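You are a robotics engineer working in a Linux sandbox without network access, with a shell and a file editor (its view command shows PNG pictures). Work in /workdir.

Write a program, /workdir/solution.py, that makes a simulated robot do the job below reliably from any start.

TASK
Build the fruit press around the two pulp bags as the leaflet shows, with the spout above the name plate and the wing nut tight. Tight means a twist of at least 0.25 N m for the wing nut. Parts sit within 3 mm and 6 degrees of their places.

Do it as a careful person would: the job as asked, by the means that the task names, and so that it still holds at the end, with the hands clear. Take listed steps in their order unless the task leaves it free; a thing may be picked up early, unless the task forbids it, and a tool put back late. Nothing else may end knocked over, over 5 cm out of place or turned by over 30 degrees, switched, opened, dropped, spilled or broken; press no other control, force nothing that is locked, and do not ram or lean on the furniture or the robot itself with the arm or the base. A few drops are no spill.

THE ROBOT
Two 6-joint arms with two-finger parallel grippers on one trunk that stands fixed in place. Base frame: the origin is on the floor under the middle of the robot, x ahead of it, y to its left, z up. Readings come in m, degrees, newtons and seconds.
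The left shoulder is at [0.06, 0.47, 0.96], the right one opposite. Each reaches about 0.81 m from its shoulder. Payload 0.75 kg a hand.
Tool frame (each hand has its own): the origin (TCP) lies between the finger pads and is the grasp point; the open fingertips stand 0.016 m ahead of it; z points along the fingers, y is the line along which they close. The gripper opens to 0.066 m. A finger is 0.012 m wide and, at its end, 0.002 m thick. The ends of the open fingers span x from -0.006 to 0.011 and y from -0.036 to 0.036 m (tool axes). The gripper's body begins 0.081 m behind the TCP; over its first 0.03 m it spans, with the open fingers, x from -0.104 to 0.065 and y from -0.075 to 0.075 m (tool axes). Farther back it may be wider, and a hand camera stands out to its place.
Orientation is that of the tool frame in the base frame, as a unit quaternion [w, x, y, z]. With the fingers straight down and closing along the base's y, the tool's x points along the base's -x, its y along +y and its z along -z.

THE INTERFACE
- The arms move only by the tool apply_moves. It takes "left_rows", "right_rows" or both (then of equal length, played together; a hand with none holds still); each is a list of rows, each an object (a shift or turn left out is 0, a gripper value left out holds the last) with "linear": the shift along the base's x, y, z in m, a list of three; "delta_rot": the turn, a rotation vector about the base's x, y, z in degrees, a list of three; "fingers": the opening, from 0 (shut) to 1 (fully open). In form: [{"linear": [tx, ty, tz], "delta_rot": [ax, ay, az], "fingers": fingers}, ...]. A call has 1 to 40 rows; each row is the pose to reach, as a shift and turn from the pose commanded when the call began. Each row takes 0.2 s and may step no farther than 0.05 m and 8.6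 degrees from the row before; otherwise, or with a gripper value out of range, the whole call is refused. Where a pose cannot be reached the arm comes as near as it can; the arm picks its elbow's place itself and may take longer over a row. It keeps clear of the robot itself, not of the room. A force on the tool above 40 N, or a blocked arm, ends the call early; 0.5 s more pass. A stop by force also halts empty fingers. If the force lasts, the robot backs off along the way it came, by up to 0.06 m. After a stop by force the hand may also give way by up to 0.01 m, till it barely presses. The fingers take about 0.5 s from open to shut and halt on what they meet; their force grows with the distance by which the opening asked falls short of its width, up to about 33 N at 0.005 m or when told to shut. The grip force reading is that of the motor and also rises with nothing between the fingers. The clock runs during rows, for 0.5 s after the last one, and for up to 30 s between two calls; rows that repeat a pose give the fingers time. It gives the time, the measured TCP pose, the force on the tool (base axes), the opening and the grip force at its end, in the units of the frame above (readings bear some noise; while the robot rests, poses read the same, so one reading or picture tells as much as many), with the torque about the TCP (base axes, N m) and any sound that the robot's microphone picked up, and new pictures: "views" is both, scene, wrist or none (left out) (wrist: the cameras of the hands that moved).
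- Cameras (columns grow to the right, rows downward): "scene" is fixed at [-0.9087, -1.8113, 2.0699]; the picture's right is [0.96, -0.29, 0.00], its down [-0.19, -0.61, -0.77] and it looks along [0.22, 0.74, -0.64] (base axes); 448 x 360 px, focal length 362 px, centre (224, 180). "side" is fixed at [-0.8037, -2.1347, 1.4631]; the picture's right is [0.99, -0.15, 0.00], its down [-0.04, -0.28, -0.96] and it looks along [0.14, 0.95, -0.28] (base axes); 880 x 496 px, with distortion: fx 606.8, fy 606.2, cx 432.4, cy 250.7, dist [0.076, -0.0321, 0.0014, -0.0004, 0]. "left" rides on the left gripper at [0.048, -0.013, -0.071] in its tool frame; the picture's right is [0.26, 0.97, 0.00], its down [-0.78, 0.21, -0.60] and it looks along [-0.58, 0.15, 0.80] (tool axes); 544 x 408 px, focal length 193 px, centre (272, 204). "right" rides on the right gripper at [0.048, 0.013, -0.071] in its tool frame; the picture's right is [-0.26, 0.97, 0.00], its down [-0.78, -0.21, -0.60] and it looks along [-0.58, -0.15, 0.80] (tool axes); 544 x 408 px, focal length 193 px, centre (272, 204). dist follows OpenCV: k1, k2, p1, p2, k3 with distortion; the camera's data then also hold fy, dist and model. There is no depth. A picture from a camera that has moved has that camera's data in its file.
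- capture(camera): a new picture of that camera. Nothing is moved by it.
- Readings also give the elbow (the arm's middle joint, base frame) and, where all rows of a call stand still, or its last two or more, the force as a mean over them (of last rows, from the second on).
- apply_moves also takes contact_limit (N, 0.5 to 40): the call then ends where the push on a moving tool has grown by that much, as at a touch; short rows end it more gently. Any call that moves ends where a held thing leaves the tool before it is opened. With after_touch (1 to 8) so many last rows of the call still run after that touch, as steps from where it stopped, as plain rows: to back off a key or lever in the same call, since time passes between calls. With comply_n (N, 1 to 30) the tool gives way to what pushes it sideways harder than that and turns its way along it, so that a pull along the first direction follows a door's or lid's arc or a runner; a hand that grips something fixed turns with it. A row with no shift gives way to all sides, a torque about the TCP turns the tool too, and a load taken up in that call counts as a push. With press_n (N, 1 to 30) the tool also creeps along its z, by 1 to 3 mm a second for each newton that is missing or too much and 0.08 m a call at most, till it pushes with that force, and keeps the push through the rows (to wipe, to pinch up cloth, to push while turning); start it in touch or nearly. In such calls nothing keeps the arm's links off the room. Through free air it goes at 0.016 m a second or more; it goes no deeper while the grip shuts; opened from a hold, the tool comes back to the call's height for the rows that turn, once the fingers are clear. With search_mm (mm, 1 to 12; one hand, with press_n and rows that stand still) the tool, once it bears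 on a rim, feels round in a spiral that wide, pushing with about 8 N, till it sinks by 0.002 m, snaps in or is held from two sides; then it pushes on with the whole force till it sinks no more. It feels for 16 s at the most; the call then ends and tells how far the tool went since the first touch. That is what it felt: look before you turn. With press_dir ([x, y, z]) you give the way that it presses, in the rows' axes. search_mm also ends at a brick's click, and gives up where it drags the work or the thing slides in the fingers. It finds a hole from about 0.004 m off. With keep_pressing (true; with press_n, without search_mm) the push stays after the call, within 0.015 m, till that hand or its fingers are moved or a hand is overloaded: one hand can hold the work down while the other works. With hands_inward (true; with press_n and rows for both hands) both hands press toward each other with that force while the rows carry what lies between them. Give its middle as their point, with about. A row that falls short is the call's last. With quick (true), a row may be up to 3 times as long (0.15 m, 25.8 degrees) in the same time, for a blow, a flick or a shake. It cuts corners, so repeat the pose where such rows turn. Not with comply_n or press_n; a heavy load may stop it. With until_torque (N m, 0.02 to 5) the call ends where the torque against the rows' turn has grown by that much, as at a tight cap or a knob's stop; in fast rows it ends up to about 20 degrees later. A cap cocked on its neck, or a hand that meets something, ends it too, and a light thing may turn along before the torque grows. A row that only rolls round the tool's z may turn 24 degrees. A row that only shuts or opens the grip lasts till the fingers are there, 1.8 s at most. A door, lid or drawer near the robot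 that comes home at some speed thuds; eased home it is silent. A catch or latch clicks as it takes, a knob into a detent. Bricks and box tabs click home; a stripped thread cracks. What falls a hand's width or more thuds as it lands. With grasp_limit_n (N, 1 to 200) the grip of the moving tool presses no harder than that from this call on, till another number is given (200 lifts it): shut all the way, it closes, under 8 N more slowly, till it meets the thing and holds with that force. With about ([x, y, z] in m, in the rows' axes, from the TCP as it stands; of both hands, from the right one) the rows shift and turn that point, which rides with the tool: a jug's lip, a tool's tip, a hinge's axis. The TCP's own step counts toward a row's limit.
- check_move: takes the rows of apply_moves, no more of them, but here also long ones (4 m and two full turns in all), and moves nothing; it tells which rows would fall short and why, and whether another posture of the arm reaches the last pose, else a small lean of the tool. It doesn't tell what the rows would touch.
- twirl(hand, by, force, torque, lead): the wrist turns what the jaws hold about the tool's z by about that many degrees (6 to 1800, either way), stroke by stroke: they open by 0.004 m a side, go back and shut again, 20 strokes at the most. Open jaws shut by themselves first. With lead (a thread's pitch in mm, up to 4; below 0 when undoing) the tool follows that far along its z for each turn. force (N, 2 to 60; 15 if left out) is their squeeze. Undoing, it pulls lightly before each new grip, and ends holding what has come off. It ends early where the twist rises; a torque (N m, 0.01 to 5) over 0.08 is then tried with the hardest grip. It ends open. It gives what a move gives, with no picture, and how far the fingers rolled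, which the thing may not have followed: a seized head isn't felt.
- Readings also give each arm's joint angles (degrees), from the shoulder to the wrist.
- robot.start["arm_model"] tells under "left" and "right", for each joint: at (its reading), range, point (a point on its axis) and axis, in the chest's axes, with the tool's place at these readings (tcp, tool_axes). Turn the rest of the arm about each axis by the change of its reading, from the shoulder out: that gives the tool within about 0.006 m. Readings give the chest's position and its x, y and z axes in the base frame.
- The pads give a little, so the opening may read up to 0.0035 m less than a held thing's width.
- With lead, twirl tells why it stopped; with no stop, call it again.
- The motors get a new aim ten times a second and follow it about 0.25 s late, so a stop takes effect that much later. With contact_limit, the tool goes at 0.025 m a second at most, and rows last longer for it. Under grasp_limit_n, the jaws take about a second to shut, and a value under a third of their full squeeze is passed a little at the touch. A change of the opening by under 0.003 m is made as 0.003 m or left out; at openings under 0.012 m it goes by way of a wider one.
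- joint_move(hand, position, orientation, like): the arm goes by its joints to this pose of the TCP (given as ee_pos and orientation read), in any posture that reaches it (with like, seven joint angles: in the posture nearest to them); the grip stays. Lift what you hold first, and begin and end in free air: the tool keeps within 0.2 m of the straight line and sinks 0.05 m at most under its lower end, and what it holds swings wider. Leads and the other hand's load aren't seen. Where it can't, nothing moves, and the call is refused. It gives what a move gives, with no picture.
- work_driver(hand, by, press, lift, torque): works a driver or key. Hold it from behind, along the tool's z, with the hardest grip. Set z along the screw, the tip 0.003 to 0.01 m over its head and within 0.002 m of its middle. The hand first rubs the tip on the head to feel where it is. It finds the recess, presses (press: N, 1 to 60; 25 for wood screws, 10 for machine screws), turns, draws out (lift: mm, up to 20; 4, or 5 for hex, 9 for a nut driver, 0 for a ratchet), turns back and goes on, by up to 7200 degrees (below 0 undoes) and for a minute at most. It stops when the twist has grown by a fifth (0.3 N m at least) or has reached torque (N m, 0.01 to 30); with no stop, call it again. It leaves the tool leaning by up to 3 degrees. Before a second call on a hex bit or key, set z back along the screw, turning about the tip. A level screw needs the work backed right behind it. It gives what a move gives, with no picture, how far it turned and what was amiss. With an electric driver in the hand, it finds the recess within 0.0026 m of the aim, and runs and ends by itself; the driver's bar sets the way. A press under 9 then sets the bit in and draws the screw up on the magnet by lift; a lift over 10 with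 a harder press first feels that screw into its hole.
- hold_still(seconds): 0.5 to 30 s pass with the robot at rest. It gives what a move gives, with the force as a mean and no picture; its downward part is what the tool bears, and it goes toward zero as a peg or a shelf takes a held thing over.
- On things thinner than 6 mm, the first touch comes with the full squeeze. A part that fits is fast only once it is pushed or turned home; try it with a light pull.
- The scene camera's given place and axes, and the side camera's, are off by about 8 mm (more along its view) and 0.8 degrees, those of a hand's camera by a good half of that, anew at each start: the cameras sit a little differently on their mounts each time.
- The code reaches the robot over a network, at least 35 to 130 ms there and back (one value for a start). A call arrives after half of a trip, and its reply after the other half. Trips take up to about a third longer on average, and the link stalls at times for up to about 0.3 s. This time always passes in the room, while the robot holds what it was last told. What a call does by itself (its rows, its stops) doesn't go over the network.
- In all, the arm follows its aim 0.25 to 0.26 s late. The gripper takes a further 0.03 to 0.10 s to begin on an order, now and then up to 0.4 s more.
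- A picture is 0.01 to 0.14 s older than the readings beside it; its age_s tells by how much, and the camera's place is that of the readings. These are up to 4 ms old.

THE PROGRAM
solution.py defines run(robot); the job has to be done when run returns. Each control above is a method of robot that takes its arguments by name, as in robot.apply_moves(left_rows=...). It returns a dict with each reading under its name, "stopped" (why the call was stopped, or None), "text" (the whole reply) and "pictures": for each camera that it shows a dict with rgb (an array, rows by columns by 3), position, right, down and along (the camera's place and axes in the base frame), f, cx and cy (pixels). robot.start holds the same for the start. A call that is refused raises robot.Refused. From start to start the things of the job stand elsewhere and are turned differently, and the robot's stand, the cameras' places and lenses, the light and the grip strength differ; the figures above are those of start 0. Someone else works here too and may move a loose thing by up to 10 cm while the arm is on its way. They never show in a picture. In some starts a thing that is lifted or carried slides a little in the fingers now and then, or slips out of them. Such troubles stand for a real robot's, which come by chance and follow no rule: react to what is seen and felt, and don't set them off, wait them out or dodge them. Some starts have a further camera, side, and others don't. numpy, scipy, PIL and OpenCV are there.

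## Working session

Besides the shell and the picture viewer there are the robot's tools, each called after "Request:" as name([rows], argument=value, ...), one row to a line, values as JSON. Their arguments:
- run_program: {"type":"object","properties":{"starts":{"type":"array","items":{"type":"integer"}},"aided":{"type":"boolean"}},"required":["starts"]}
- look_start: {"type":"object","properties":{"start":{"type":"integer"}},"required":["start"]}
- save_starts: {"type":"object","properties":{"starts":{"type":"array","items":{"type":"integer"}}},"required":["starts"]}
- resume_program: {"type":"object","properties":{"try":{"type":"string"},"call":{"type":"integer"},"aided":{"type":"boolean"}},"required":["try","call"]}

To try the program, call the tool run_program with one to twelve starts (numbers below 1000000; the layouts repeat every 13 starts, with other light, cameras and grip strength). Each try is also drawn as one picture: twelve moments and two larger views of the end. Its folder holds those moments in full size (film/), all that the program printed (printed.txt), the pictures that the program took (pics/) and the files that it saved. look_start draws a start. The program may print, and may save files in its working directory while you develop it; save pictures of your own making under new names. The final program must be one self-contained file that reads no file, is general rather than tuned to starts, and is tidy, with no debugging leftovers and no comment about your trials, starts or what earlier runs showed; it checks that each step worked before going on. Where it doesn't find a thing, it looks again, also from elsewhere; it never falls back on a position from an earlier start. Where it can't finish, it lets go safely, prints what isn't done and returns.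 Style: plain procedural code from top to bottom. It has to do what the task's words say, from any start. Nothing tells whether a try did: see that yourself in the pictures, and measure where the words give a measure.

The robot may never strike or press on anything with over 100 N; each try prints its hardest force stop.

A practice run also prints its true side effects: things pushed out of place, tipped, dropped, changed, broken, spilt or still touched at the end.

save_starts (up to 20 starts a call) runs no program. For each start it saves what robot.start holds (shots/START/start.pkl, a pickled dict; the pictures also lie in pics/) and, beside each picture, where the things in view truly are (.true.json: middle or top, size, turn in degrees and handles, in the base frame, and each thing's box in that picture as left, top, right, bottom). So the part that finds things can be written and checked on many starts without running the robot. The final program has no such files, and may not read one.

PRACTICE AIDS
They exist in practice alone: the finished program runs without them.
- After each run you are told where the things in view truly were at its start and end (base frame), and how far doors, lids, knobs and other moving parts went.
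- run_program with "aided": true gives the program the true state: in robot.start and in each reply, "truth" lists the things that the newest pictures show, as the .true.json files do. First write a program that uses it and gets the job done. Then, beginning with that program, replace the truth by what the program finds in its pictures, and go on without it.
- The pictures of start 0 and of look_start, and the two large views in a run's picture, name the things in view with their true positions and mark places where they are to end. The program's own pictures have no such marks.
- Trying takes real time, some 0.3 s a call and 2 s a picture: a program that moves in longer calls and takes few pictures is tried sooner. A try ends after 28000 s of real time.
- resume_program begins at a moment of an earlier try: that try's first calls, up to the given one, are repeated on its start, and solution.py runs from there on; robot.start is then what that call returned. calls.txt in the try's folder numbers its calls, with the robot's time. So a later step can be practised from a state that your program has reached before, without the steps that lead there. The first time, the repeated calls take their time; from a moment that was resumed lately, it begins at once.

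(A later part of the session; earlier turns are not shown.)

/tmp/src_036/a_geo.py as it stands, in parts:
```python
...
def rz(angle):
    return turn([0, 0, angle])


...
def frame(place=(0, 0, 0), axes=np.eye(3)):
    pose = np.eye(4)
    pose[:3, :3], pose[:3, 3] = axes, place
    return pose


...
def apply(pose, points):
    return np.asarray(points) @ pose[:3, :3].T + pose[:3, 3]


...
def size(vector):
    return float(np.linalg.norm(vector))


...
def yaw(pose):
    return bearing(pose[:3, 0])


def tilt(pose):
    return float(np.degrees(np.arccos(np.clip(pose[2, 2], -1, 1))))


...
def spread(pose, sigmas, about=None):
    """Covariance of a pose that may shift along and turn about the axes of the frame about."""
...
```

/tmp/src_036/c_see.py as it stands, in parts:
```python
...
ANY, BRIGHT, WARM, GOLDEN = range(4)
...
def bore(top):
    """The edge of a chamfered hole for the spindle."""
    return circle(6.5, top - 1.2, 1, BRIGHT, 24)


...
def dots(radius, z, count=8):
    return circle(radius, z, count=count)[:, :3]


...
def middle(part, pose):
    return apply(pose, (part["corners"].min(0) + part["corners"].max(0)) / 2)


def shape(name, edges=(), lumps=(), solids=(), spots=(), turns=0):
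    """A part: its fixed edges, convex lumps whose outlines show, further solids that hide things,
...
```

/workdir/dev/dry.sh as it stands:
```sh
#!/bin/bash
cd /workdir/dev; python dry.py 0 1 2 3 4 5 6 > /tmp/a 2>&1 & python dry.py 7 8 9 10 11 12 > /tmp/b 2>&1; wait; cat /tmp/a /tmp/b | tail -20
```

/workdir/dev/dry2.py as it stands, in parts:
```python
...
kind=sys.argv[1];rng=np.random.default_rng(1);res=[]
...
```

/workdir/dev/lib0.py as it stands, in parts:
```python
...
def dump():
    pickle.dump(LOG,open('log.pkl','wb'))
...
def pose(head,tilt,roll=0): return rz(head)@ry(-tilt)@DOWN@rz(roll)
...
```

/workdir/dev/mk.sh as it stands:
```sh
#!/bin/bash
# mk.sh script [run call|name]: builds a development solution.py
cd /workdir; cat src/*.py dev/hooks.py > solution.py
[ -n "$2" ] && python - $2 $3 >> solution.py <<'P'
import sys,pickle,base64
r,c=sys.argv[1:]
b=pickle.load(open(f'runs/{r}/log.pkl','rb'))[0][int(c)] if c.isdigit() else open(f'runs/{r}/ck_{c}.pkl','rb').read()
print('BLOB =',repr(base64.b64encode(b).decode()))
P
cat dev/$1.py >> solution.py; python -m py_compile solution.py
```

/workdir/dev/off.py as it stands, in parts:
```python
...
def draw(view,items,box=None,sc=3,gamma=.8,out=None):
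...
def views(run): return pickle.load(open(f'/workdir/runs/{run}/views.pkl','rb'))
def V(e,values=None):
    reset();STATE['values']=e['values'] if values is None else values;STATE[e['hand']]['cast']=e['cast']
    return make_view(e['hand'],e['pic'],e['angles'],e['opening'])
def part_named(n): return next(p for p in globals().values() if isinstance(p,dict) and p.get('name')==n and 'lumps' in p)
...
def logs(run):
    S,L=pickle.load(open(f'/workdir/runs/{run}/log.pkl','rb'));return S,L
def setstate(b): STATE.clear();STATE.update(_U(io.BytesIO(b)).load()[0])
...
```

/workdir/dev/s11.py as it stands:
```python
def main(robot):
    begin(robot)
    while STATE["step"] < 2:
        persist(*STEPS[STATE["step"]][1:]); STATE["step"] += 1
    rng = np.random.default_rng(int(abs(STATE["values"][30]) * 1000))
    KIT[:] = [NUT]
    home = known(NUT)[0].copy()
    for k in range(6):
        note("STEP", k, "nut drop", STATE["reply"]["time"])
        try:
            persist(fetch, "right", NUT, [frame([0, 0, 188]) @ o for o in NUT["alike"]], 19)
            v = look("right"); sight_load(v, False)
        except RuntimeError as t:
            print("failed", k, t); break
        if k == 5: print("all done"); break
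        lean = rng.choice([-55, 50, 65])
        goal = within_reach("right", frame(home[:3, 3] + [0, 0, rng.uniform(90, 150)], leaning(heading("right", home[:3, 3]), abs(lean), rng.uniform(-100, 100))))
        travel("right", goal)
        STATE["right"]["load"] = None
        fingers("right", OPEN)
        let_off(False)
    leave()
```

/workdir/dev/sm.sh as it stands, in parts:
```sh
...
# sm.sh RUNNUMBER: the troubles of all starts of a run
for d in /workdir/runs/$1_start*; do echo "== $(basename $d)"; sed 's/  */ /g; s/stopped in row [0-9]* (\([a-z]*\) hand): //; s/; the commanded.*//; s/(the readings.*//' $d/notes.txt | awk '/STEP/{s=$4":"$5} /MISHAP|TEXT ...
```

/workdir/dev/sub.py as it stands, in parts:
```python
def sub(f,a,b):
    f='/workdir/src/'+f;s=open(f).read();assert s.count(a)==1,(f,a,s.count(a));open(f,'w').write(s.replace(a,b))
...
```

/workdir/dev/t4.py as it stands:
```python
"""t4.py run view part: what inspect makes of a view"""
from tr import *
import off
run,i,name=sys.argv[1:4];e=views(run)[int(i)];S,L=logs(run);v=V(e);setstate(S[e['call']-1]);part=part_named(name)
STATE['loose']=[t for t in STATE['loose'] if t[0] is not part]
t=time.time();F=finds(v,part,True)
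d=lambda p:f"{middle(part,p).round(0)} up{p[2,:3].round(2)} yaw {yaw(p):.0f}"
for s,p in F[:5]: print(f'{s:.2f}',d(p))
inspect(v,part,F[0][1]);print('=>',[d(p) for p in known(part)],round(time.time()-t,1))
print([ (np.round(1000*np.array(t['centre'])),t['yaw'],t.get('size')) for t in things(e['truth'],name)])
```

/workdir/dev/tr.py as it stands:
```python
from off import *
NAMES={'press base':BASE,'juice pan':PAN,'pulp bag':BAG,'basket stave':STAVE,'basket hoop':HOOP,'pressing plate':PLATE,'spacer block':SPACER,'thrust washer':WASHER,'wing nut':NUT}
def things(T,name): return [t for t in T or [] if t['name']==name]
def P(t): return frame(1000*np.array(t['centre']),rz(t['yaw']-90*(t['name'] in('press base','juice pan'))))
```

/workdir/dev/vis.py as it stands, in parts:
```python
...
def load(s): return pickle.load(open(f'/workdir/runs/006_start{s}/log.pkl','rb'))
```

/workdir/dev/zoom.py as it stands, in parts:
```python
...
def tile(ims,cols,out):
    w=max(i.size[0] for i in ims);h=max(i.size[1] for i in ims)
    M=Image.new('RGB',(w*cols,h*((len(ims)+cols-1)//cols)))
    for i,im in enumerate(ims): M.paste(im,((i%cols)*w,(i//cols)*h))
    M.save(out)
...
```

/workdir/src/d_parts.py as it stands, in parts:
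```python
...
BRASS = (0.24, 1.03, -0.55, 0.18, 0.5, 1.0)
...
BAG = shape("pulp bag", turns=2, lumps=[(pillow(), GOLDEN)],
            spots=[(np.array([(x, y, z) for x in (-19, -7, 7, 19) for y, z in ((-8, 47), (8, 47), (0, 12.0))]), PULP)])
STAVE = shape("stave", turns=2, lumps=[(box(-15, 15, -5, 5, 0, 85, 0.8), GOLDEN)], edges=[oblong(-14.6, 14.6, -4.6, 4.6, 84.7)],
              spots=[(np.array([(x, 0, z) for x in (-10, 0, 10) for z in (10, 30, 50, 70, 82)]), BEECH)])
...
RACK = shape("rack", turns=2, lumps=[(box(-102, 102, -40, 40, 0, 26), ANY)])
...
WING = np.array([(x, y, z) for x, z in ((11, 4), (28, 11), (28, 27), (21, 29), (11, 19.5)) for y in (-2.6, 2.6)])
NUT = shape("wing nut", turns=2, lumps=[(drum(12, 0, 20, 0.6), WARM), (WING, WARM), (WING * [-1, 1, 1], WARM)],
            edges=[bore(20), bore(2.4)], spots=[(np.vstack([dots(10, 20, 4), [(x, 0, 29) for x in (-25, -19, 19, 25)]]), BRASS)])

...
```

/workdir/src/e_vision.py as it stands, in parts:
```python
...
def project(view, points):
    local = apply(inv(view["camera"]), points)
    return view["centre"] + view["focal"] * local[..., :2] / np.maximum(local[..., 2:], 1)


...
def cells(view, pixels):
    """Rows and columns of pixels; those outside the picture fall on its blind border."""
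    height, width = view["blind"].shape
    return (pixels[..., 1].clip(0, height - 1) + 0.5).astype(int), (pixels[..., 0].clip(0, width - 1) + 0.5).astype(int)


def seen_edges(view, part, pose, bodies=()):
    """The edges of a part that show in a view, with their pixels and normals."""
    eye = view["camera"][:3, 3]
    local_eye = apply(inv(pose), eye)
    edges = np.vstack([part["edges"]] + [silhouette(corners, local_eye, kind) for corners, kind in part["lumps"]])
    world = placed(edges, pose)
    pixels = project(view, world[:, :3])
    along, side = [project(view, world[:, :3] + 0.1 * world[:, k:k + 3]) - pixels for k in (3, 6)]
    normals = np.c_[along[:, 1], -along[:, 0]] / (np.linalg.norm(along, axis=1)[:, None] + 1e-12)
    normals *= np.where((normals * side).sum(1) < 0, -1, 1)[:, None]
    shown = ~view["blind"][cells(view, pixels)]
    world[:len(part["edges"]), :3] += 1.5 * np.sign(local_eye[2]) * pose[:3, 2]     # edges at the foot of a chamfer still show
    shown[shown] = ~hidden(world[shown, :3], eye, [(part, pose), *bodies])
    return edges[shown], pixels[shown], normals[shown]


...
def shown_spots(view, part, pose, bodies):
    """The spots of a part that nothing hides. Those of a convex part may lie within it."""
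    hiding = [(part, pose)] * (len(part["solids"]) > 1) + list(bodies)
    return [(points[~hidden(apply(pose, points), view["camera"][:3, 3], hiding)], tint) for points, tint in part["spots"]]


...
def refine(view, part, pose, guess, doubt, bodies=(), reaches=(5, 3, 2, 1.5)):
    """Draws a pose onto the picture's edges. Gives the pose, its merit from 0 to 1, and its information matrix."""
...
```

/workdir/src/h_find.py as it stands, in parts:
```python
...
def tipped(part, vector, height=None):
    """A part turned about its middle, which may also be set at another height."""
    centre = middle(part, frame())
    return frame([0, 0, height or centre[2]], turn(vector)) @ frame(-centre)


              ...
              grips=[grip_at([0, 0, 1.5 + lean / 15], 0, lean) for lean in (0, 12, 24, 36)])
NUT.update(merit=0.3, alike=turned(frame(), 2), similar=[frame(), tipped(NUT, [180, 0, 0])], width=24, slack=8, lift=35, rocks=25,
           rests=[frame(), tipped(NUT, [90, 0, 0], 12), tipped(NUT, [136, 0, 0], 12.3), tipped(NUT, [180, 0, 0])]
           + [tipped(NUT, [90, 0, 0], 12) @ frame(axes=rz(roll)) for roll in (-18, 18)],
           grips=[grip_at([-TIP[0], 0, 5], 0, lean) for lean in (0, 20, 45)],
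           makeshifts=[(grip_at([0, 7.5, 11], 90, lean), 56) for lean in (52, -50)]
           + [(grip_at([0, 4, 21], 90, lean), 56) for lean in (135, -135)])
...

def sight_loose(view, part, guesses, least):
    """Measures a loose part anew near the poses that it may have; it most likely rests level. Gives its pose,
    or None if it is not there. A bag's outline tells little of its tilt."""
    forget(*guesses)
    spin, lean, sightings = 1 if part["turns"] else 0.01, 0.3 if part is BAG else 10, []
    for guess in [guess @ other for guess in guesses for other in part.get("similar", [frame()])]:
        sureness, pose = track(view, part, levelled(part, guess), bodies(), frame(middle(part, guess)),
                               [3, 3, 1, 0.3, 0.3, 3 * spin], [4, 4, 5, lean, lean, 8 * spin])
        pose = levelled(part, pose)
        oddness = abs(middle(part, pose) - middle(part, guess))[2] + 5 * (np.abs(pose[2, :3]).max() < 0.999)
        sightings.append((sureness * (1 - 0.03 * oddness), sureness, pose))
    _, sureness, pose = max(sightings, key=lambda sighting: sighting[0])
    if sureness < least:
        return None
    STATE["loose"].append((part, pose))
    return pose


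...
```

```bash
cd /workdir/dev; cat > r17.py <<'E'
"""r17.py run part: believed poses of a loose part after each look"""
from tr import *
run,name=sys.argv[1:3];S,L=logs(run);part=part_named(name);lo,hi=map(int,sys.argv[3:5]) if len(sys.argv)>3 else (0,9999)
N={}
for l in open(f'/workdir/runs/{run}/notes.txt'):
    if 'MISHAP' in l or 'STEP' in l: N.setdefault(int(l[1:].split()[0]),[]).append(l.split('] ')[1].strip().replace('stopped in row','')[:48])
for i,e in enumerate(views(run)):
    F=[x for x in e['fits'] if x[0]==name and x[5] in('sight_loose','sight_load')]
    if not F: continue
    setstate(S[e['call']]);b=max(F,key=lambda x:x[4]['merit']);p=b[4]['pose']
    N.setdefault(e['call'],[]).insert(0,f"v{i} {e['who'][:5]}{'*'*(b[5]=='sight_load')} {b[4]['merit']:.2f} "+','.join(f'{x:.0f}' for x in middle(part,p)-[0,0,750])+f" t{tilt(p):.0f} r{np.degrees(np.arcsin(p[2,0])):.0f} y{yaw(p):.0f}")
print(' | '.join(f"{'; '.join(N[n])}"+(f'@{n}' if 'MIS' in N[n][-1] or 'STEP' in N[n][-1] else '') for n in sorted(N) if lo<=n<=hi))
E
for s in 55 56 57; do python r17.py 037_start$s "wing nut" 150 | cut -c1-10; done 2>/dev/null; python r17.py 037_start55 "wing nut" 120 999; echo;  python r17.py 037_start56 "wing nut" 120 400; echo; python r17.py 037_start57 "wing nut" 120 700
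```

```text
STEP 0 nut drop 560.50@201 | v41 pick_ 0.59 375,-567,12 t2 r-1 y-70 | v42 pick_* 0.58 374,-568,56 t1 r0 y-70 | v43 main* 0.58 319,-135,226 t2 r2 y-8 | STEP 1 nut drop 625.60@225 | MISHAP the wing nut is not to be found@257 | MISHAP the wing nut is not to be found@292 | MISHAP the wing nut is not to be found@327 | MISHAP the wing nut is not to be found@362 | MISHAP the wing nut is not to be found@397 | MISHAP the wing nut is not to be found@432

STEP 0 nut drop 506.70@181 | v37 pick_ 0.61 398,-413,11 t3 r-2 y-57 | v38 pick_* 0.51 400,-412,55 t2 r2 y-56 | v39 main* 0.59 334,-119,220 t3 r-3 y-9 | STEP 1 nut drop 591.50@210 | v44 close 0.23 487,-381,14 t89 r1 y134 | v45 pick_ 0.19 493,-375,11 t94 r3 y133 | v46 pick_* 0.23 492,-375,47 t92 r0 y133 | v47 put_d* 0.20 398,-559,32 t87 r0 y-120 | v48 pick_ 0.19 399,-559,12 t90 r0 y-120 | v49 pick_* 0.20 397,-558,49 t90 r0 y-120 | v50 put_d* 0.21 401,-560,30 t89 r-0 y-120 | v51 pick_ 0.17 400,-558,13 t90 r0 y-120 | v52 pick_* 0.20 398,-558,49 t90 r0 y-120 | v53 put_d* 0.21 398,-559,29 t91 r-0 y-120 | v54 pick_ 0.20 400,-561,12 t90 r-0 y-120 | v55 pick_* 0.21 400,-562,49 t90 r0 y-121 | v56 put_d* 0.21 399,-559,30 t93 r-0 y-120 | v57 pick_ 0.21 400,-560,12 t94 r2 y-120 | v58 pick_* 0.21 397,-559,49 t90 r-0 y-120; MISHAP no grip on the wing nut suits@305 | v59 put_d* 0.24 397,-559,30 t90 r-0 y-120 | v60 pick_ 0.20 400,-561,11 t90 r0 y-120 | v61 pick_* 0.24 396,-559,48 t90 r-0 y-120 | v62 put_d* 0.25 402,-561,32 t89 r-0 y-120 | v63 pick_ 0.23 401,-560,12 t90 r0 y-120 | v64 pick_* 0.20 399,-560,50 t90 r0 y-120 | v65 put_d* 0.20 401,-560,31 t90 r-0 y-120 | v66 pick_ 0.18 399,-560,12 t90 r0 y-121 | v67 pick_* 0.21 396,-560,49 t90 r0 y-121 | v68 put_d* 0.22 401,-561,31 t89 r-0 y-120 | v69 pick_ 0.23 401,-560,11 t90 r0 y-120 | v70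 pick_* 0.22 399,-560,47 t92 r-0 y-120; MISHAP no grip on the wing nut suits@371 | v71 put_d* 0.22 396,-559,28 t93 r-0 y-120 | v73 pick_ 0.21 402,-559,12 t90 r0 y-120 | v74 pick_* 0.24 399,-558,48 t90 r-0 y-120 | v75 put_d* 0.24 400,-561,34 t90 r-0 y-120

STEP 0 nut drop 440.60@156 | v35 pick_ 0.58 408,-492,14 t0 r-0 y86 | v36 pick_* 0.55 409,-491,55 t2 r2 y86 | v37 main* 0.61 325,-121,225 t1 r1 y-13 | STEP 1 nut drop 525.60@184 | v39 close 0.64 435,-526,16 t3 r-2 y-69 | v40 pick_ 0.61 435,-527,13 t3 r-1 y-69 | v41 pick_* 0.62 435,-527,54 t2 r2 y-68 | v42 main* 0.61 329,-122,224 t1 r-1 y-13 | STEP 2 nut drop 641.40@221 | v44 close 0.64 394,-525,14 t10 r-10 y-131 | v45 pick_ 0.58 394,-526,14 t1 r1 y49 | v46 pick_* 0.55 394,-526,55 t2 r2 y49 | v47 main* 0.56 328,-121,227 t1 r1 y-13 | STEP 3 nut drop 745.90@255 | v49 close 0.59 428,-644,13 t6 r6 y-112 | v50 pick_ 0.60 428,-645,13 t2 r1 y-110 | v51 pick_* 0.50 429,-644,54 t1 r1 y-111 | v52 main* 0.57 328,-121,228 t0 r-0 y-13 | STEP 4 nut drop 878.60@295 | v56 close 0.31 497,-453,12 t90 r0 y173 | v57 pick_ 0.28 499,-454,14 t88 r0 y-6 | v58 pick_* 0.21 499,-453,53 t90 r-0 y-6 | v59 put_d* 0.28 348,-588,29 t91 r0 y0 | v60 pick_ 0.16 348,-592,14 t91 r6 y0 | v61 pick_* 0.25 348,-594,51 t95 r-0 y-1 | v62 put_d* 0.18 348,-590,34 t90 r-0 y-120 | v63 pick_ 0.21 351,-591,13 t92 r5 y-119 | v64 pick_* 0.19 347,-590,47 t93 r0 y-120 | v65 put_d* 0.19 349,-591,31 t93 r0 y-120 | v66 pick_ 0.22 350,-589,13 t93 r5 y-120 | v67 pick_* 0.18 347,-588,51 t92 r0 y-120 | v68 put_d* 0.23 349,-590,29 t93 r0 y-121 | v69 pick_ 0.20 348,-589,14 t95 r2 y-119 | v70 pick_* 0.19 347,-588,50 t91 r0 y-119; MISHAP no grip on the wing nut suits@400 | v71 put_d* 0.20 349,-591,31 t90 r0 y-120 | v72 pick_ 0.21 350,-590,12 t90 r0 y-120 | v73 pick_* 0.21 347,-589,47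 t92 r0 y-120 | v74 put_d* 0.20 351,-591,29 t91 r0 y-120 | v75 pick_ 0.21 350,-591,12 t90 r0 y-120 | v76 pick_* 0.24 349,-590,46 t93 r-0 y-120 | v77 put_d* 0.26 350,-591,33 t90 r-0 y-120 | v78 pick_ 0.20 349,-590,12 t90 r0 y-120 | v79 pick_* 0.20 346,-589,49 t93 r-0 y-120 | v80 put_d* 0.19 351,-591,29 t92 r0 y-120 | v81 pick_ 0.20 350,-590,13 t91 r5 y-120 | v82 pick_* 0.19 346,-590,50 t92 r0 y-121; MISHAP no grip on the wing nut suits@465 | v83 put_d* 0.22 350,-589,30 t94 r0 y-120 | v85 pick_ 0.23 349,-589,13 t94 r1 y-119 | v86 pick_* 0.19 346,-588,47 t93 r0 y-120 | v87 put_d* 0.20 351,-591,32 t91 r0 y-121 | v88 pick_ 0.21 350,-590,12 t90 r0 y-120 | v89 pick_* 0.66 351,-591,33 t34 r-0 y-119 | v90 put_d* 0.68 349,-591,34 t0 r0 y180 | v91 pick_ 0.59 350,-589,14 t2 r2 y0 | v92 pick_* 0.59 353,-589,54 t3 r3 y1 | v93 main* 0.58 325,-119,226 t2 r2 y-12 | STEP 5 nut drop 1527.00@537 | v95 close 0.26 378,-538,14 t92 r-1 y166 | v96 pick_ 0.20 377,-539,13 t91 r4 y-14 | v97 pick_* 0.22 376,-540,48 t94 r-0 y-13 | v98 put_d* 0.24 350,-589,34 t90 r0 y-120 | v99 pick_ 0.20 349,-590,12 t90 r0 y-120 | v100 pick_* 0.19 346,-588,48 t91 r0 y-120 | v101 put_d* 0.20 351,-590,31 t93 r-0 y-120 | v102 pick_ 0.20 350,-590,14 t93 r5 y-120 | v103 pick_* 0.22 349,-589,51 t94 r-0 y-120 | v104 put_d* 0.23 351,-591,32 t90 r-0 y-120 | v105 pick_ 0.20 350,-590,13 t92 r6 y-120 | v106 pick_* 0.18 349,-589,49 t92 r-0 y-120 | v107 put_d* 0.19 349,-590,29 t93 r-0 y-120 | v108 pick_ 0.22 350,-590,14 t93 r2 y-119 | v109 pick_* 0.18 348,-589,51 t92 r0 y-119; MISHAP no grip on the wing nut suits@627 | v110 put_d* 0.20 349,-591,29 t93 r0 y-121 | v111 pick_ 0.20 350,-590,13 t93 r5 y-120 | v112 pick_* 0.19 349,-589,49 t93 r-0 y-121 | v113 put_d* 0.20 349,-590,31 t93 r-0 y-120 | v114 pick_ 0.22 351,-590,12 t90 r0 y-121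 | v115 pick_* 0.19 348,-590,48 t93 r-0 y-121 | v116 put_d* 0.19 349,-591,30 t92 r-0 y-120 | v117 pick_ 0.25 351,-590,13 t92 r2 y-120 | v118 pick_* 0.20 349,-590,48 t93 r-0 y-120 | v119 put_d* 0.18 349,-589,31 t92 r-0 y-121 | v120 pick_ 0.20 351,-590,14 t94 r2 y-119 | v121 pick_* 0.20 350,-589,45 t92 r0 y-120; MISHAP no grip on the wing nut suits@694 | v122 put_d* 0.17 350,-590,31 t90 r0 y-120
```

```bash
cd /workdir/dev; cat > t5.py <<'E'
from tr import *
ims=[]
for run,ids in (('037_start56',(44,45,46,48)),('037_start57',(56,57,58,60,88,89,95,96))):
  W=views(run)
  for i in ids:
    e=W[i];v=V(e)
    f=max([x for x in e['fits'] if x[0]=='wing nut' and x[5]!='detect'],key=lambda x:x[4]['merit'])[4]
    im=draw(v,[(NUT,f['pose'],[])],out=(400,400));im.thumbnail((270,270));ims.append(im)
tile(ims,4,'../pics/a.png')
E
python t5.py
```

```text
(no output)
```

View /workdir/pics/a.png

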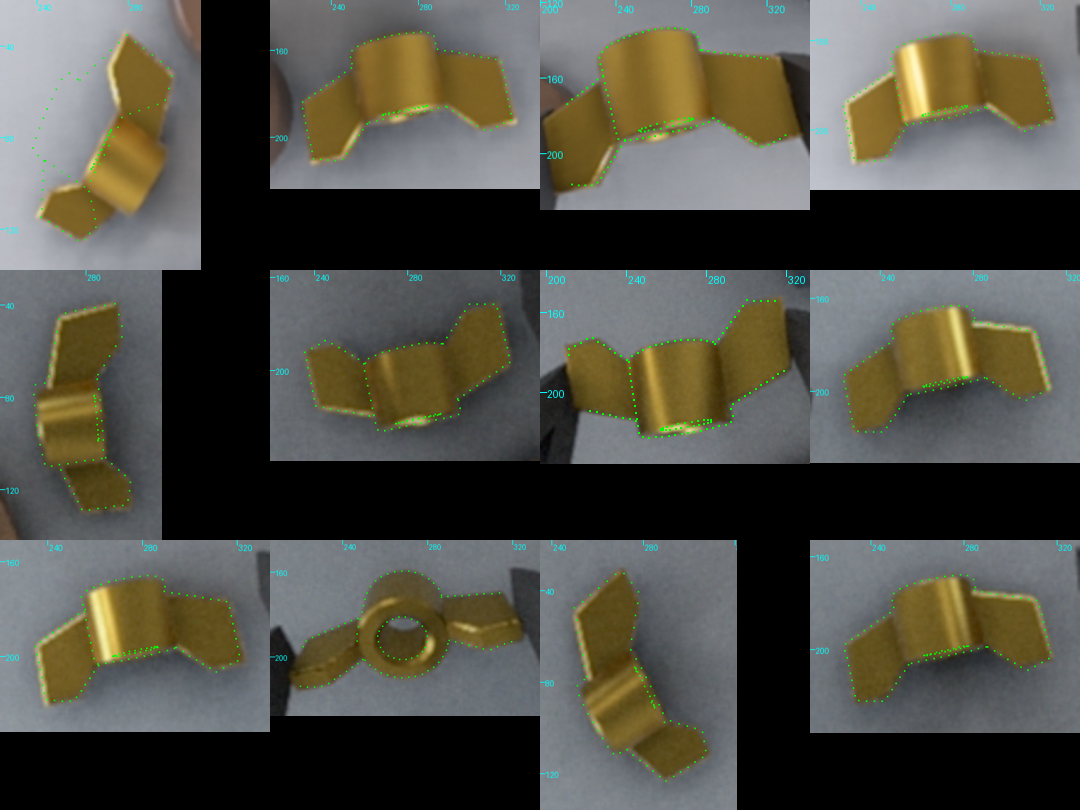

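View /workdir/runs/037_start55/film.png

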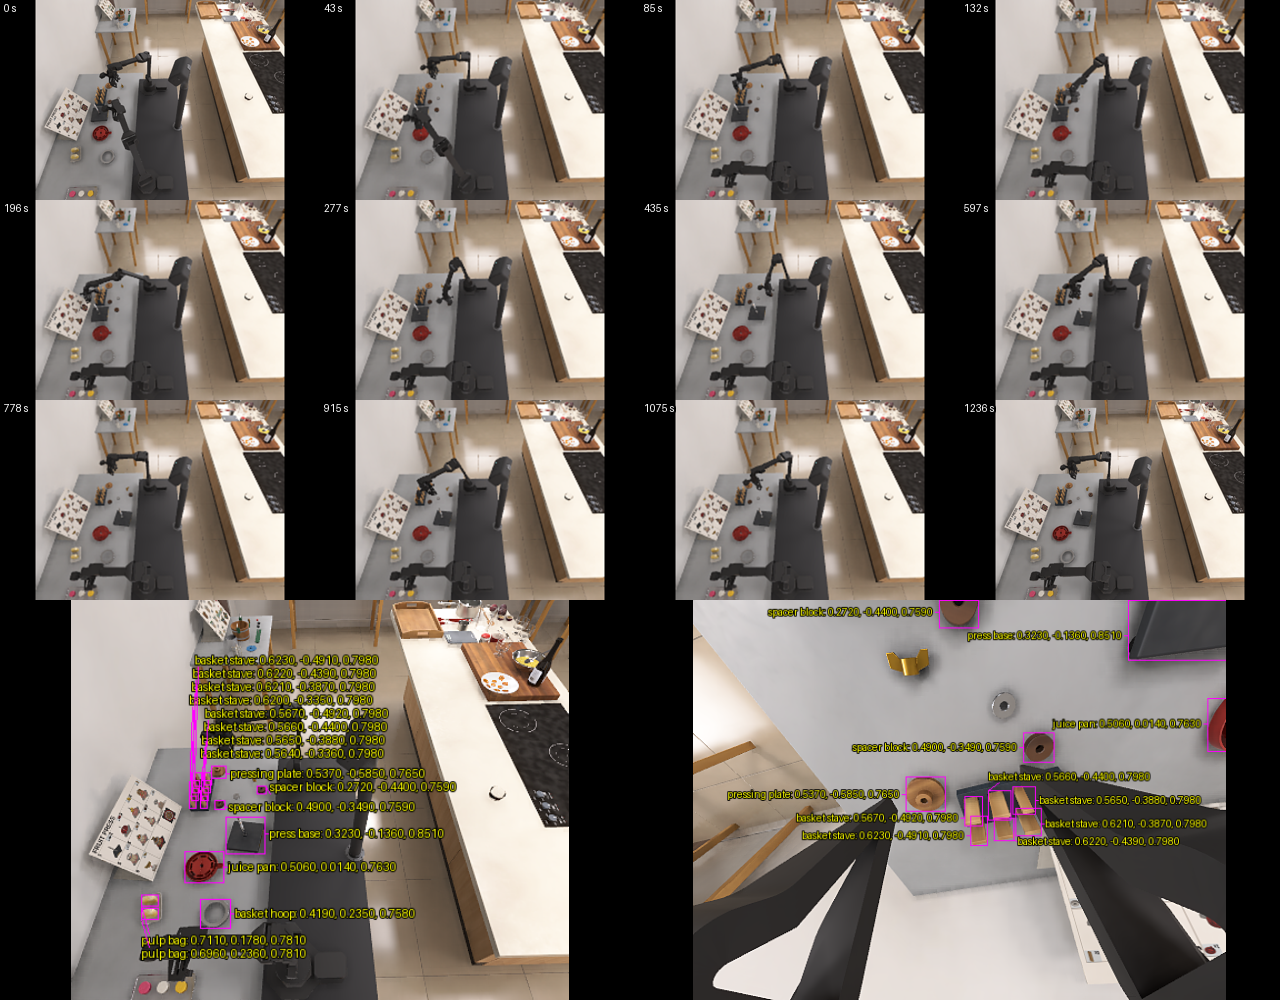

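```bash
cd /workdir/dev; cat > e1.py <<'E'
from sub import *
sub('e_vision.py','''    world[:len(part["edges"]), :3] += 1.5 * np.sign(local_eye[2]) * pose[:3, 2]     # edges at the foot of a chamfer still show''',
'''    lift = np.clip(4 * local_eye[2] / size(local_eye), -1.5, 1.5)       # edges at the foot of a chamfer still show
    world[:len(part["edges"]), :3] += lift * pose[:3, 2]''')
sub('d_parts.py','''(WING * [-1, 1, 1], WARM)],
            edges=[bore(20), bore(2.4)], spots=[(np.vstack([dots(10, 20, 4), [(x, 0, 29) for x in (-25, -19, 19, 25)]]), BRASS)])''',
'''(WING * [-1, 1, 1], WARM)],
            edges=[bore(20), bore(2.4)], spots=[(np.vstack([dots(10, 20, 4), dots(10, 0, 4), dots(12, 10, 4), WING_SPOTS]), BRASS)])''')
sub('d_parts.py','''NUT = shape(''','''WING_SPOTS = [(x * side, y, z) for x, y, z in ((25, 0, 28), (19, 0, 28), (20, 0, 7), (20, 2.6, 18), (20, -2.6, 18)) for side in (-1, 1)]
NUT = shape(''')
sub('h_find.py','''tipped(NUT, [180, 0, 0])]
           + [tipped(NUT, [90, 0, 0], 12) @ frame(axes=rz(roll)) for roll in (-18, 18)],''','''tipped(NUT, [180, 0, 0])],''')
sub('h_find.py','for lean in (52, -50)]','for lean in (47, -45)]')
E
python e1.py; cat dry2.py; grep -n "def dots" -A3 ../src/c_see.py; python - <<'E'
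from tr import *
for r in ('037_start55',):
    print([(i,e['call']) for i,e in enumerate(views(r)) if 225<e['call']<245])
E
for a in "037_start55 44" "037_start56 44" "037_start57 60" "037_start57 95" "036_start45 159" "036_start45 160" "036_start45 156"; do echo $a; python t4.py $a "wing nut" | sed -n '1,3p;6p' | cut -c1-70; done
```

```text
"""dry.py layouts...: plans the whole job without the simulator"""
from off import *
import off,json,traceback
N={'press base':BASE,'juice pan':PAN,'pulp bag':BAG,'basket stave':STAVE,'basket hoop':HOOP,'pressing plate':PLATE,'spacer block':SPACER,'thrust washer':WASHER,'wing nut':NUT}
def layout(s):
    seen={}
    for f in glob.glob(f'/workdir/shots/{s}/pics/*.true.json'):
        d=json.load(open(f));d=d if isinstance(d,list) else next(v for v in d.values() if isinstance(v,list))
        for t in d:
            if t['name'] in N: seen[(t['name'],tuple(t['centre']))]=t
    out=[]
    for t in seen.values():
        p=N[t['name']];X=frame([*(1000*np.array(t['centre'][:2])),1000*t['foot_top_z'][0]],rz(t['yaw']-90*(p is BASE or p is PAN)))
        out.append((p,X@frame([-11.5,0,0]) if p is PAN else X))
    st=[X for p,X in out if p is STAVE];out.append((RACK,frame([*np.mean([X[:2,3] for X in st],0),TABLE],st[0][:3,:3])))
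    for p,xy in ((WASHER,(400,-400)),(NUT,(440,-470))):
        if not any(q is p for q,_ in out): out.append((p,frame([*xy,TABLE],rz(20))))
    return out
M={}
def fsend(hand,path,opening=None,gain=0,**o):
    arm=STATE[hand];f=sys._getframe(1);who=[]
    while f: who.append(f.f_code.co_name);f=f.f_back
    Q=np.array(path);M['rows']=M.get('rows',0)+len(path)+2.5
    M['lim']=min(M.get('lim',99),(Q-[-175,-104,2,-175,-105,-175]).min(),([175,70,178,175,126,175]-Q).min())
    M['sing']=min(M.get('sing',99),Q[:,4].min())
    P=[links(hand,q)[0] for q in path]
    M['step']=max([M.get('step',0)]+[size(gap(a,b)[3:]) for a,b in zip(P,P[1:])])
    if opening is not None: arm["opening"]=max(opening,M.get("w",12)-1.5)
    if 'travel' in who or 'park' in who or 'view_from_above' in who:
        pts=obstacles(bodies());M['clear']=min([M.get('clear',99)]+[clearance(p,arm['opening'],pts) for p in P[::2]])
    if M.get('clear',99)<M.get('c0',4): M['c0']=M['clear'];print('(',who[1:4],M['clear'].round(1),min(bodies(),key=lambda b:min(clearance(p,arm['opening'],obstacles([b])) for p in P))[0]['name'],np.argmin([clearance(p,arm['opening'],pts) for p in P]),len(P),end=') ')
    if who[1]=='haul': path[-1]=path[-1].copy();path[-1][0]=arm['angles'][0]+(path[-1][0]-arm['angles'][0])/4
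    arm['aim']=arm['angles']=path[-1];STATE['reply']={'stopped':None,'time':0};return True
_c=off.close_on
def fclose(hand,part,w): M["w"]=w;_c(hand,part,w)
off.close_on=fclose;off.send=fsend;off.look=lambda h:{"hand":h,"tool":tool_pose(h),"camera":tool_pose(h)@mount(h)}
off.fit=off.refine=lambda v,p,g,*a,**k:{'pose':g.copy(),'merit':.8,'sharpness':.8}
def fnote(*a):
    if a[0]=='room':
        if 'room' in M: print('regrip',end=' ')
        M['room']=a[1]
    if a[0]=='GRIP': print(f'{a[1]}x{a[2]-1}',end=' ')
    if a[0]=='MISHAP':
        fr=[f for f,_ in traceback.walk_tb(sys.exc_info()[2])];l=fr[-1].f_locals
        print('!!',a[1],[f.f_code.co_name for f in fr[-4:-1]],*([motor_angles(l['hand'],g).astype(int) for g in l['goals']] if 'goals' in l and 'start' in l else []),end=' ')
off.note=fnote;off.back_off=lambda r:None;off.TRIES=1

kind=sys.argv[1];rng=np.random.default_rng(1);res=[]
_cg=off.choose_grip
def cg(hand,part,*a):
    r=_cg(hand,part,*a);G=part['grips']+[g for g,_ in part['makeshifts']];M['seq']=M.get('seq',[])+[next(i for i,g in enumerate(G) if g is r[1])];return r
off.choose_grip=cg;off.note=lambda *a:None;off.search=lambda *a,**k:None
for k in range(int(sys.argv[2])):
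    reset();L=layout(k%13);part=BAG if kind=='bag' else STAVE;h='left' if part is BAG else 'right'
    mine=[X for p,X in L if p is part];X0=mine[rng.integers(len(mine))]
    STATE.update(loose=[t for t in L if t[0] not in(BASE,PAN) and t[1] is not X0 and apart(t[1],WORKPLACE)>130 and not(t[0] is STAVE and rng.random()<.6)] if 0 else [t for t in L if t[0] is not BASE and t[0] is not PAN and t[0] is not part and apart(t[1],WORKPLACE)>130],press=WORKPLACE.copy(),built=[(BASE,frame()),(PAN,frame([0,0,DECK]))],busy=h,brought=False)
    while 1:
        rest=part['rests'][3 if kind=='edge' else 1];c=X0[:2,3]+rng.normal(size=2)*(25 if part is BAG else 70)+[-30*(part is STAVE),0]
        X=frame([*c,TABLE],rz(rng.uniform(0,360)))@rest
        if min(distance(p['solids'],apply(inv(Y)@X,part['cloud'])) for p,Y in bodies())>1: break
    STATE['loose'].append((part,X))
    for g in HANDS: q=motor_angles(g,frame([380,SHOULDER[g][1],1030],DOWN));STATE[g].update(load=None,troubles=[],aim=q,angles=q,opening=66)
    M.clear();M['c0']=-9;d=f"d{size(c-SHOULDER[h][:2]):.0f} a{abs(wrap(bearing(X[:3,2])-heading(h,c),180)):.0f}"
    try:
        fetch(h,part,[SLOTS[k%8]] if part is STAVE else [frame([22.5*(-1)**k,0,48],rz(90))@o for o in BAG['alike']],16);res.append('-'.join(map(str,M['seq'])))
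    except Mishap as m: res.append(f"[{d} {M.get('seq','')} {str(m)[:16]}]")
print(kind,' '.join(res))
38:def dots(radius, z, count=8):
39-    return circle(radius, z, count=count)[:, :3]
40-
41-
[(44, 230), (45, 232), (46, 234), (47, 236), (48, 238), (49, 240), (50, 242), (51, 244)]
037_start55 44
1.27 [ 311. -523.  762.] up[-0.  1.  0.] yaw -101
0.67 [ 310. -522.  763.] up[-0.    0.69 -0.72] yaw -96
0.66 [ 311. -523.  762.] up[ 0.    0.69 -0.72] yaw -100
=> ['[ 311. -523.  762.] up[-0.  1.  0.] yaw -101'] 5.4
037_start56 44
1.29 [ 493. -375.  762.] up[ 0.  1. -0.] yaw -46
0.64 [ 492. -376.  762.] up[-0.    0.69 -0.72] yaw -43
0.55 [ 506. -386.  762.] up[0. 1. 0.] yaw 134
=> ['[ 493. -375.  762.] up[ 0.  1. -0.] yaw -46'] 5.3
037_start57 60
1.01 [ 348. -593.  762.] up[-0.  1. -0.] yaw 179
0.73 [ 349. -592.  762.] up[-0.    0.69 -0.72] yaw 177
0.54 [ 325. -591.  765.] up[ 0. -0.  1.] yaw 1
=> ['[ 348. -593.  762.] up[-0.  1. -0.] yaw 179'] 6.3
037_start57 95
1.39 [ 378. -538.  762.] up[-0.  1. -0.] yaw 166
1.25 [ 378. -538.  763.] up[-0.  1. -0.] yaw 167
0.86 [ 378. -538.  762.] up[ 0.    0.69 -0.72] yaw 165
=> ['[ 378. -538.  763.] up[-0.  1. -0.] yaw 166'] 5.6
036_start45 159
1.41 [ 369. -404.  765.] up[0. 0. 1.] yaw 69
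1.41 [ 369. -404.  765.] up[0. 0. 1.] yaw 69
1.31 [ 369. -405.  764.] up[-0.  0. -1.] yaw -113
=> ['[ 369. -404.  764.] up[-0.  0. -1.] yaw -112'] 7.7
036_start45 160
1.52 [ 370. -404.  764.] up[-0. -0. -1.] yaw -112
1.49 [ 370. -404.  764.] up[-0. -0. -1.] yaw -112
1.45 [ 370. -404.  764.] up[-0.  0. -1.] yaw 68
=> ['[ 371. -404.  762.] up[ 0.  0. -1.] yaw 68'] 7.7
036_start45 156
1.53 [ 431. -422.  764.] up[ 0. -0.  1.] yaw 84
0.52 [ 430. -426.  765.] up[-0.  0. -1.] yaw 87
0.47 [ 423. -403.  764.] up[ 0.  0. -1.] yaw 134
=> ['[ 431. -422.  764.] up[ 0. -0.  1.] yaw 84'] 9.1
```

```bash
cd /workdir/dev; cat > t7.py <<'E'
from tr import *
R={}
for run in sys.argv[1:]:
  k=0
  for e in views(run):
    F=[x for x in e['fits'] if x[0]=='wing nut' and x[5] in('sight_loose','sight_load','sight_nut','check_seat')]
    if not F: continue
    k+=1
    if k>(14 if run<'037' else 30) or k%2: continue
    b=max(F,key=lambda x:x[4]['sharpness']);p=b[4]['pose'];v=V(e)
    f=refine(v,NUT,p,p,spread(p,[1]*6))
    pts=shown_spots(v,NUT,p,[])[0][0];at=cells(v,project(v,apply(p,pts)))
    R.setdefault('lying' if tilt(p)>60 else 'up',[]).append((f['sharpness'],v['tints'][at][~v['blind'][at]],b[4]['merit']))
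pickle.dump(R,open('/tmp/nut.pkl','wb'))
E
python t7.py 037_start5{6,7} 036_start4{2,3,4,8} 036_start5{0,2,4} 032_start2{0,5,8}; python - <<'E'
import pickle,numpy as np
np.set_printoptions(precision=2,suppress=True)
R=pickle.load(open('/tmp/nut.pkl','rb'))
for k,v in R.items():
    T=np.vstack([x[1] for x in v]);print(k,len(v),np.percentile(T,[10,50,90],axis=0).T.ravel(),'sharp',np.percentile([x[0] for x in v],[0,10,50]),'old',np.percentile([x[2] for x in v],[0,10,50]))
    for t in ((0.24,1.03,-0.55,0.18,0.5,1.0),(0.24,1.15,-0.55,0.18,0.7,1.0),(0.24,1.25,-0.5,0.2,0.8,1.1)):
        m,w=np.reshape(t,(2,3));print(t,np.percentile([s*np.sqrt(((1/(1+(((X-m)/w)**2).sum(1)**2)).sum()+.25)/(len(X)+.5)) for s,X,_ in v],[0,10,50]))
E
grep -n "^[A-Z_]* = (" ../src/d_parts.py | head -12
```

```text
up 78 [ 0.14  0.25  0.29  0.29  0.93  1.1  -1.25 -0.88 -0.32] sharp [0.5  0.6  0.65] old [0.36 0.5  0.59]
(0.24, 1.03, -0.55, 0.18, 0.5, 1.0) [0.37 0.47 0.53]
(0.24, 1.15, -0.55, 0.18, 0.7, 1.0) [0.38 0.48 0.54]
(0.24, 1.25, -0.5, 0.2, 0.8, 1.1) [0.38 0.48 0.54]
lying 22 [ 0.07  0.15  0.29  0.12  0.34  1.04 -0.87 -0.49 -0.18] sharp [0.49 0.53 0.56] old [0.16 0.17 0.18]
(0.24, 1.03, -0.55, 0.18, 0.5, 1.0) [0.3  0.32 0.37]
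(0.24, 1.15, -0.55, 0.18, 0.7, 1.0) [0.32 0.34 0.39]
(0.24, 1.25, -0.5, 0.2, 0.8, 1.1) [0.33 0.35 0.39]
4:RED = (1.0, 0.1, -0.75, 0.4, 0.2, 0.9)
5:DARK_RED = (1.3, 0.14, -1.6, 0.5, 0.2, 1.0)
6:IRON = (0.0, -0.02, -0.8, 0.07, 0.08, 0.45)
7:STEEL = (0.02, 0.0, 0.0, 0.08, 0.08, 0.8)
8:YELLOW = (0.2, 0.6, -0.2, 0.2, 0.45, 0.9)
9:PULP = (0.09, 0.37, 0.1, 0.1, 0.28, 0.6)
10:BEECH = (0.22, 0.34, -0.1, 0.12, 0.18, 0.7)
11:OAK = (0.31, 0.36, -0.4, 0.13, 0.17, 0.6)
12:WALNUT = (0.3, 0.24, -0.77, 0.13, 0.13, 0.55)
13:BRASS = (0.24, 1.03, -0.55, 0.18, 0.5, 1.0)
14:SHADE = (0.0, 0.0, -1.2, 0.15, 0.15, 0.8)
```

```bash
cd /workdir/dev; cat > e1.py <<'E'
from sub import *
sub('e_vision.py','Those of a convex part may lie within it.','Those of a part with one tint may lie within it.')
sub('e_vision.py','(len(part["solids"]) > 1) + list(bodies)','(len(part["spots"]) > 1) + list(bodies)')
sub('d_parts.py','''WING_SPOTS = [(x * side, y, z) for x, y, z in ((25, 0, 28), (19, 0, 28), (20, 0, 7), (20, 2.6, 18), (20, -2.6, 18)) for side in (-1, 1)]
''','')
sub('d_parts.py','''(WING * [-1, 1, 1], WARM)],
            edges=[bore(20), bore(2.4)], spots=[(np.vstack([dots(10, 20, 4), dots(10, 0, 4), dots(12, 10, 4), WING_SPOTS]), BRASS)])''',
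'''(WING * [-1, 1, 1], WARM)], edges=[bore(20), bore(2.4)],
            spots=[(np.vstack([dots(9.5, 16, 4), [(x, 0, abs(x)) for x in (-23, -17, 17, 23)]]), BRASS)])''')
sub('d_parts.py','BRASS = (0.24, 1.03, -0.55, 0.18, 0.5, 1.0)','BRASS = (0.24, 1.0, -0.65, 0.18, 0.5, 1.0)')
E
python e1.py; python t7.py 037_start5{6,7} 036_start4{2,3,4,8} 036_start5{0,2,4} 032_start2{0,5,8}; python - <<'E'
import pickle,numpy as np
np.set_printoptions(precision=2,suppress=True)
R=pickle.load(open('/tmp/nut.pkl','rb'))
for k,v in R.items():
    for t in ((0.24, 1.0, -0.65, 0.18, 0.5, 1.0),):
        m,w=np.reshape(t,(2,3));print(k,np.percentile([s*np.sqrt(((1/(1+(((X-m)/w)**2).sum(1)**2)).sum()+.25)/(len(X)+.5)) for s,X,_ in v],[0,10,50]))
E
python - <<'E'
s=open('dry2.py').read()
s=s.replace("part=BAG if kind=='bag' else STAVE;","part=BAG if kind=='bag' else NUT if kind[:3]=='nut' else STAVE;")
s=s.replace("[3 if kind=='edge' else 1]","[3 if kind=='edge' else int(kind[3]) if part is NUT else 1]")
s=s.replace("if part is STAVE else [frame([22.5","if part is STAVE else [frame([0,0,188])@o for o in NUT['alike']] if part is NUT else [frame([22.5")
s=s.replace("t[0] is not part and apart","t[0] is not part and (part is not NUT or t[0] is RACK) and apart")
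open('dry2.py','w').write(s)
E
(python dry2.py nut1 16; python dry2.py nut3 8) > /tmp/a 2>&1 & (python dry2.py nut2 8; python dry2.py bag 20) > /tmp/b 2>&1; wait; cat /tmp/a /tmp/b
```

```text
up [0.45 0.53 0.61]
lying [0.45 0.48 0.51]
nut1 3-0 3-0 3-0 3-0 3-0 5-3-0 6-3-0 3-0 6-3-0 3-0 4-0 3-0 3-0 3-0 3-0 [d373 a0  there is no room]
nut3 5-3-0 5-3-0 5-3-0 5-3-0 5-3-0 6-3-0 5-3-0 5-3-0
nut2 5-3-0 5-3-0 5-3-0 5-3-0 5-3-0 5-3-0 6-3-0 5-3-0
bag 15-6-0 6-1 [d728 a34  there is no room] [d734 a39  there is no room] 13-6-0 6-1 15-6-0 6-1 6-0 6-1 6-0 7-1 6-0 6-1 6-0 13-6-1 7-0 8-6-1 6-0 6-1
```

```bash
cd /workdir/dev; ./dry.sh | grep -E '!|\(|Err'; ./mk.sh s5; rm -rf /tmp/src_038; cp -r ../src /tmp/src_038; rm -rf ../runs/030* ../runs/031* ../runs/034* ../runs/035*
```

```text
(no output)
```

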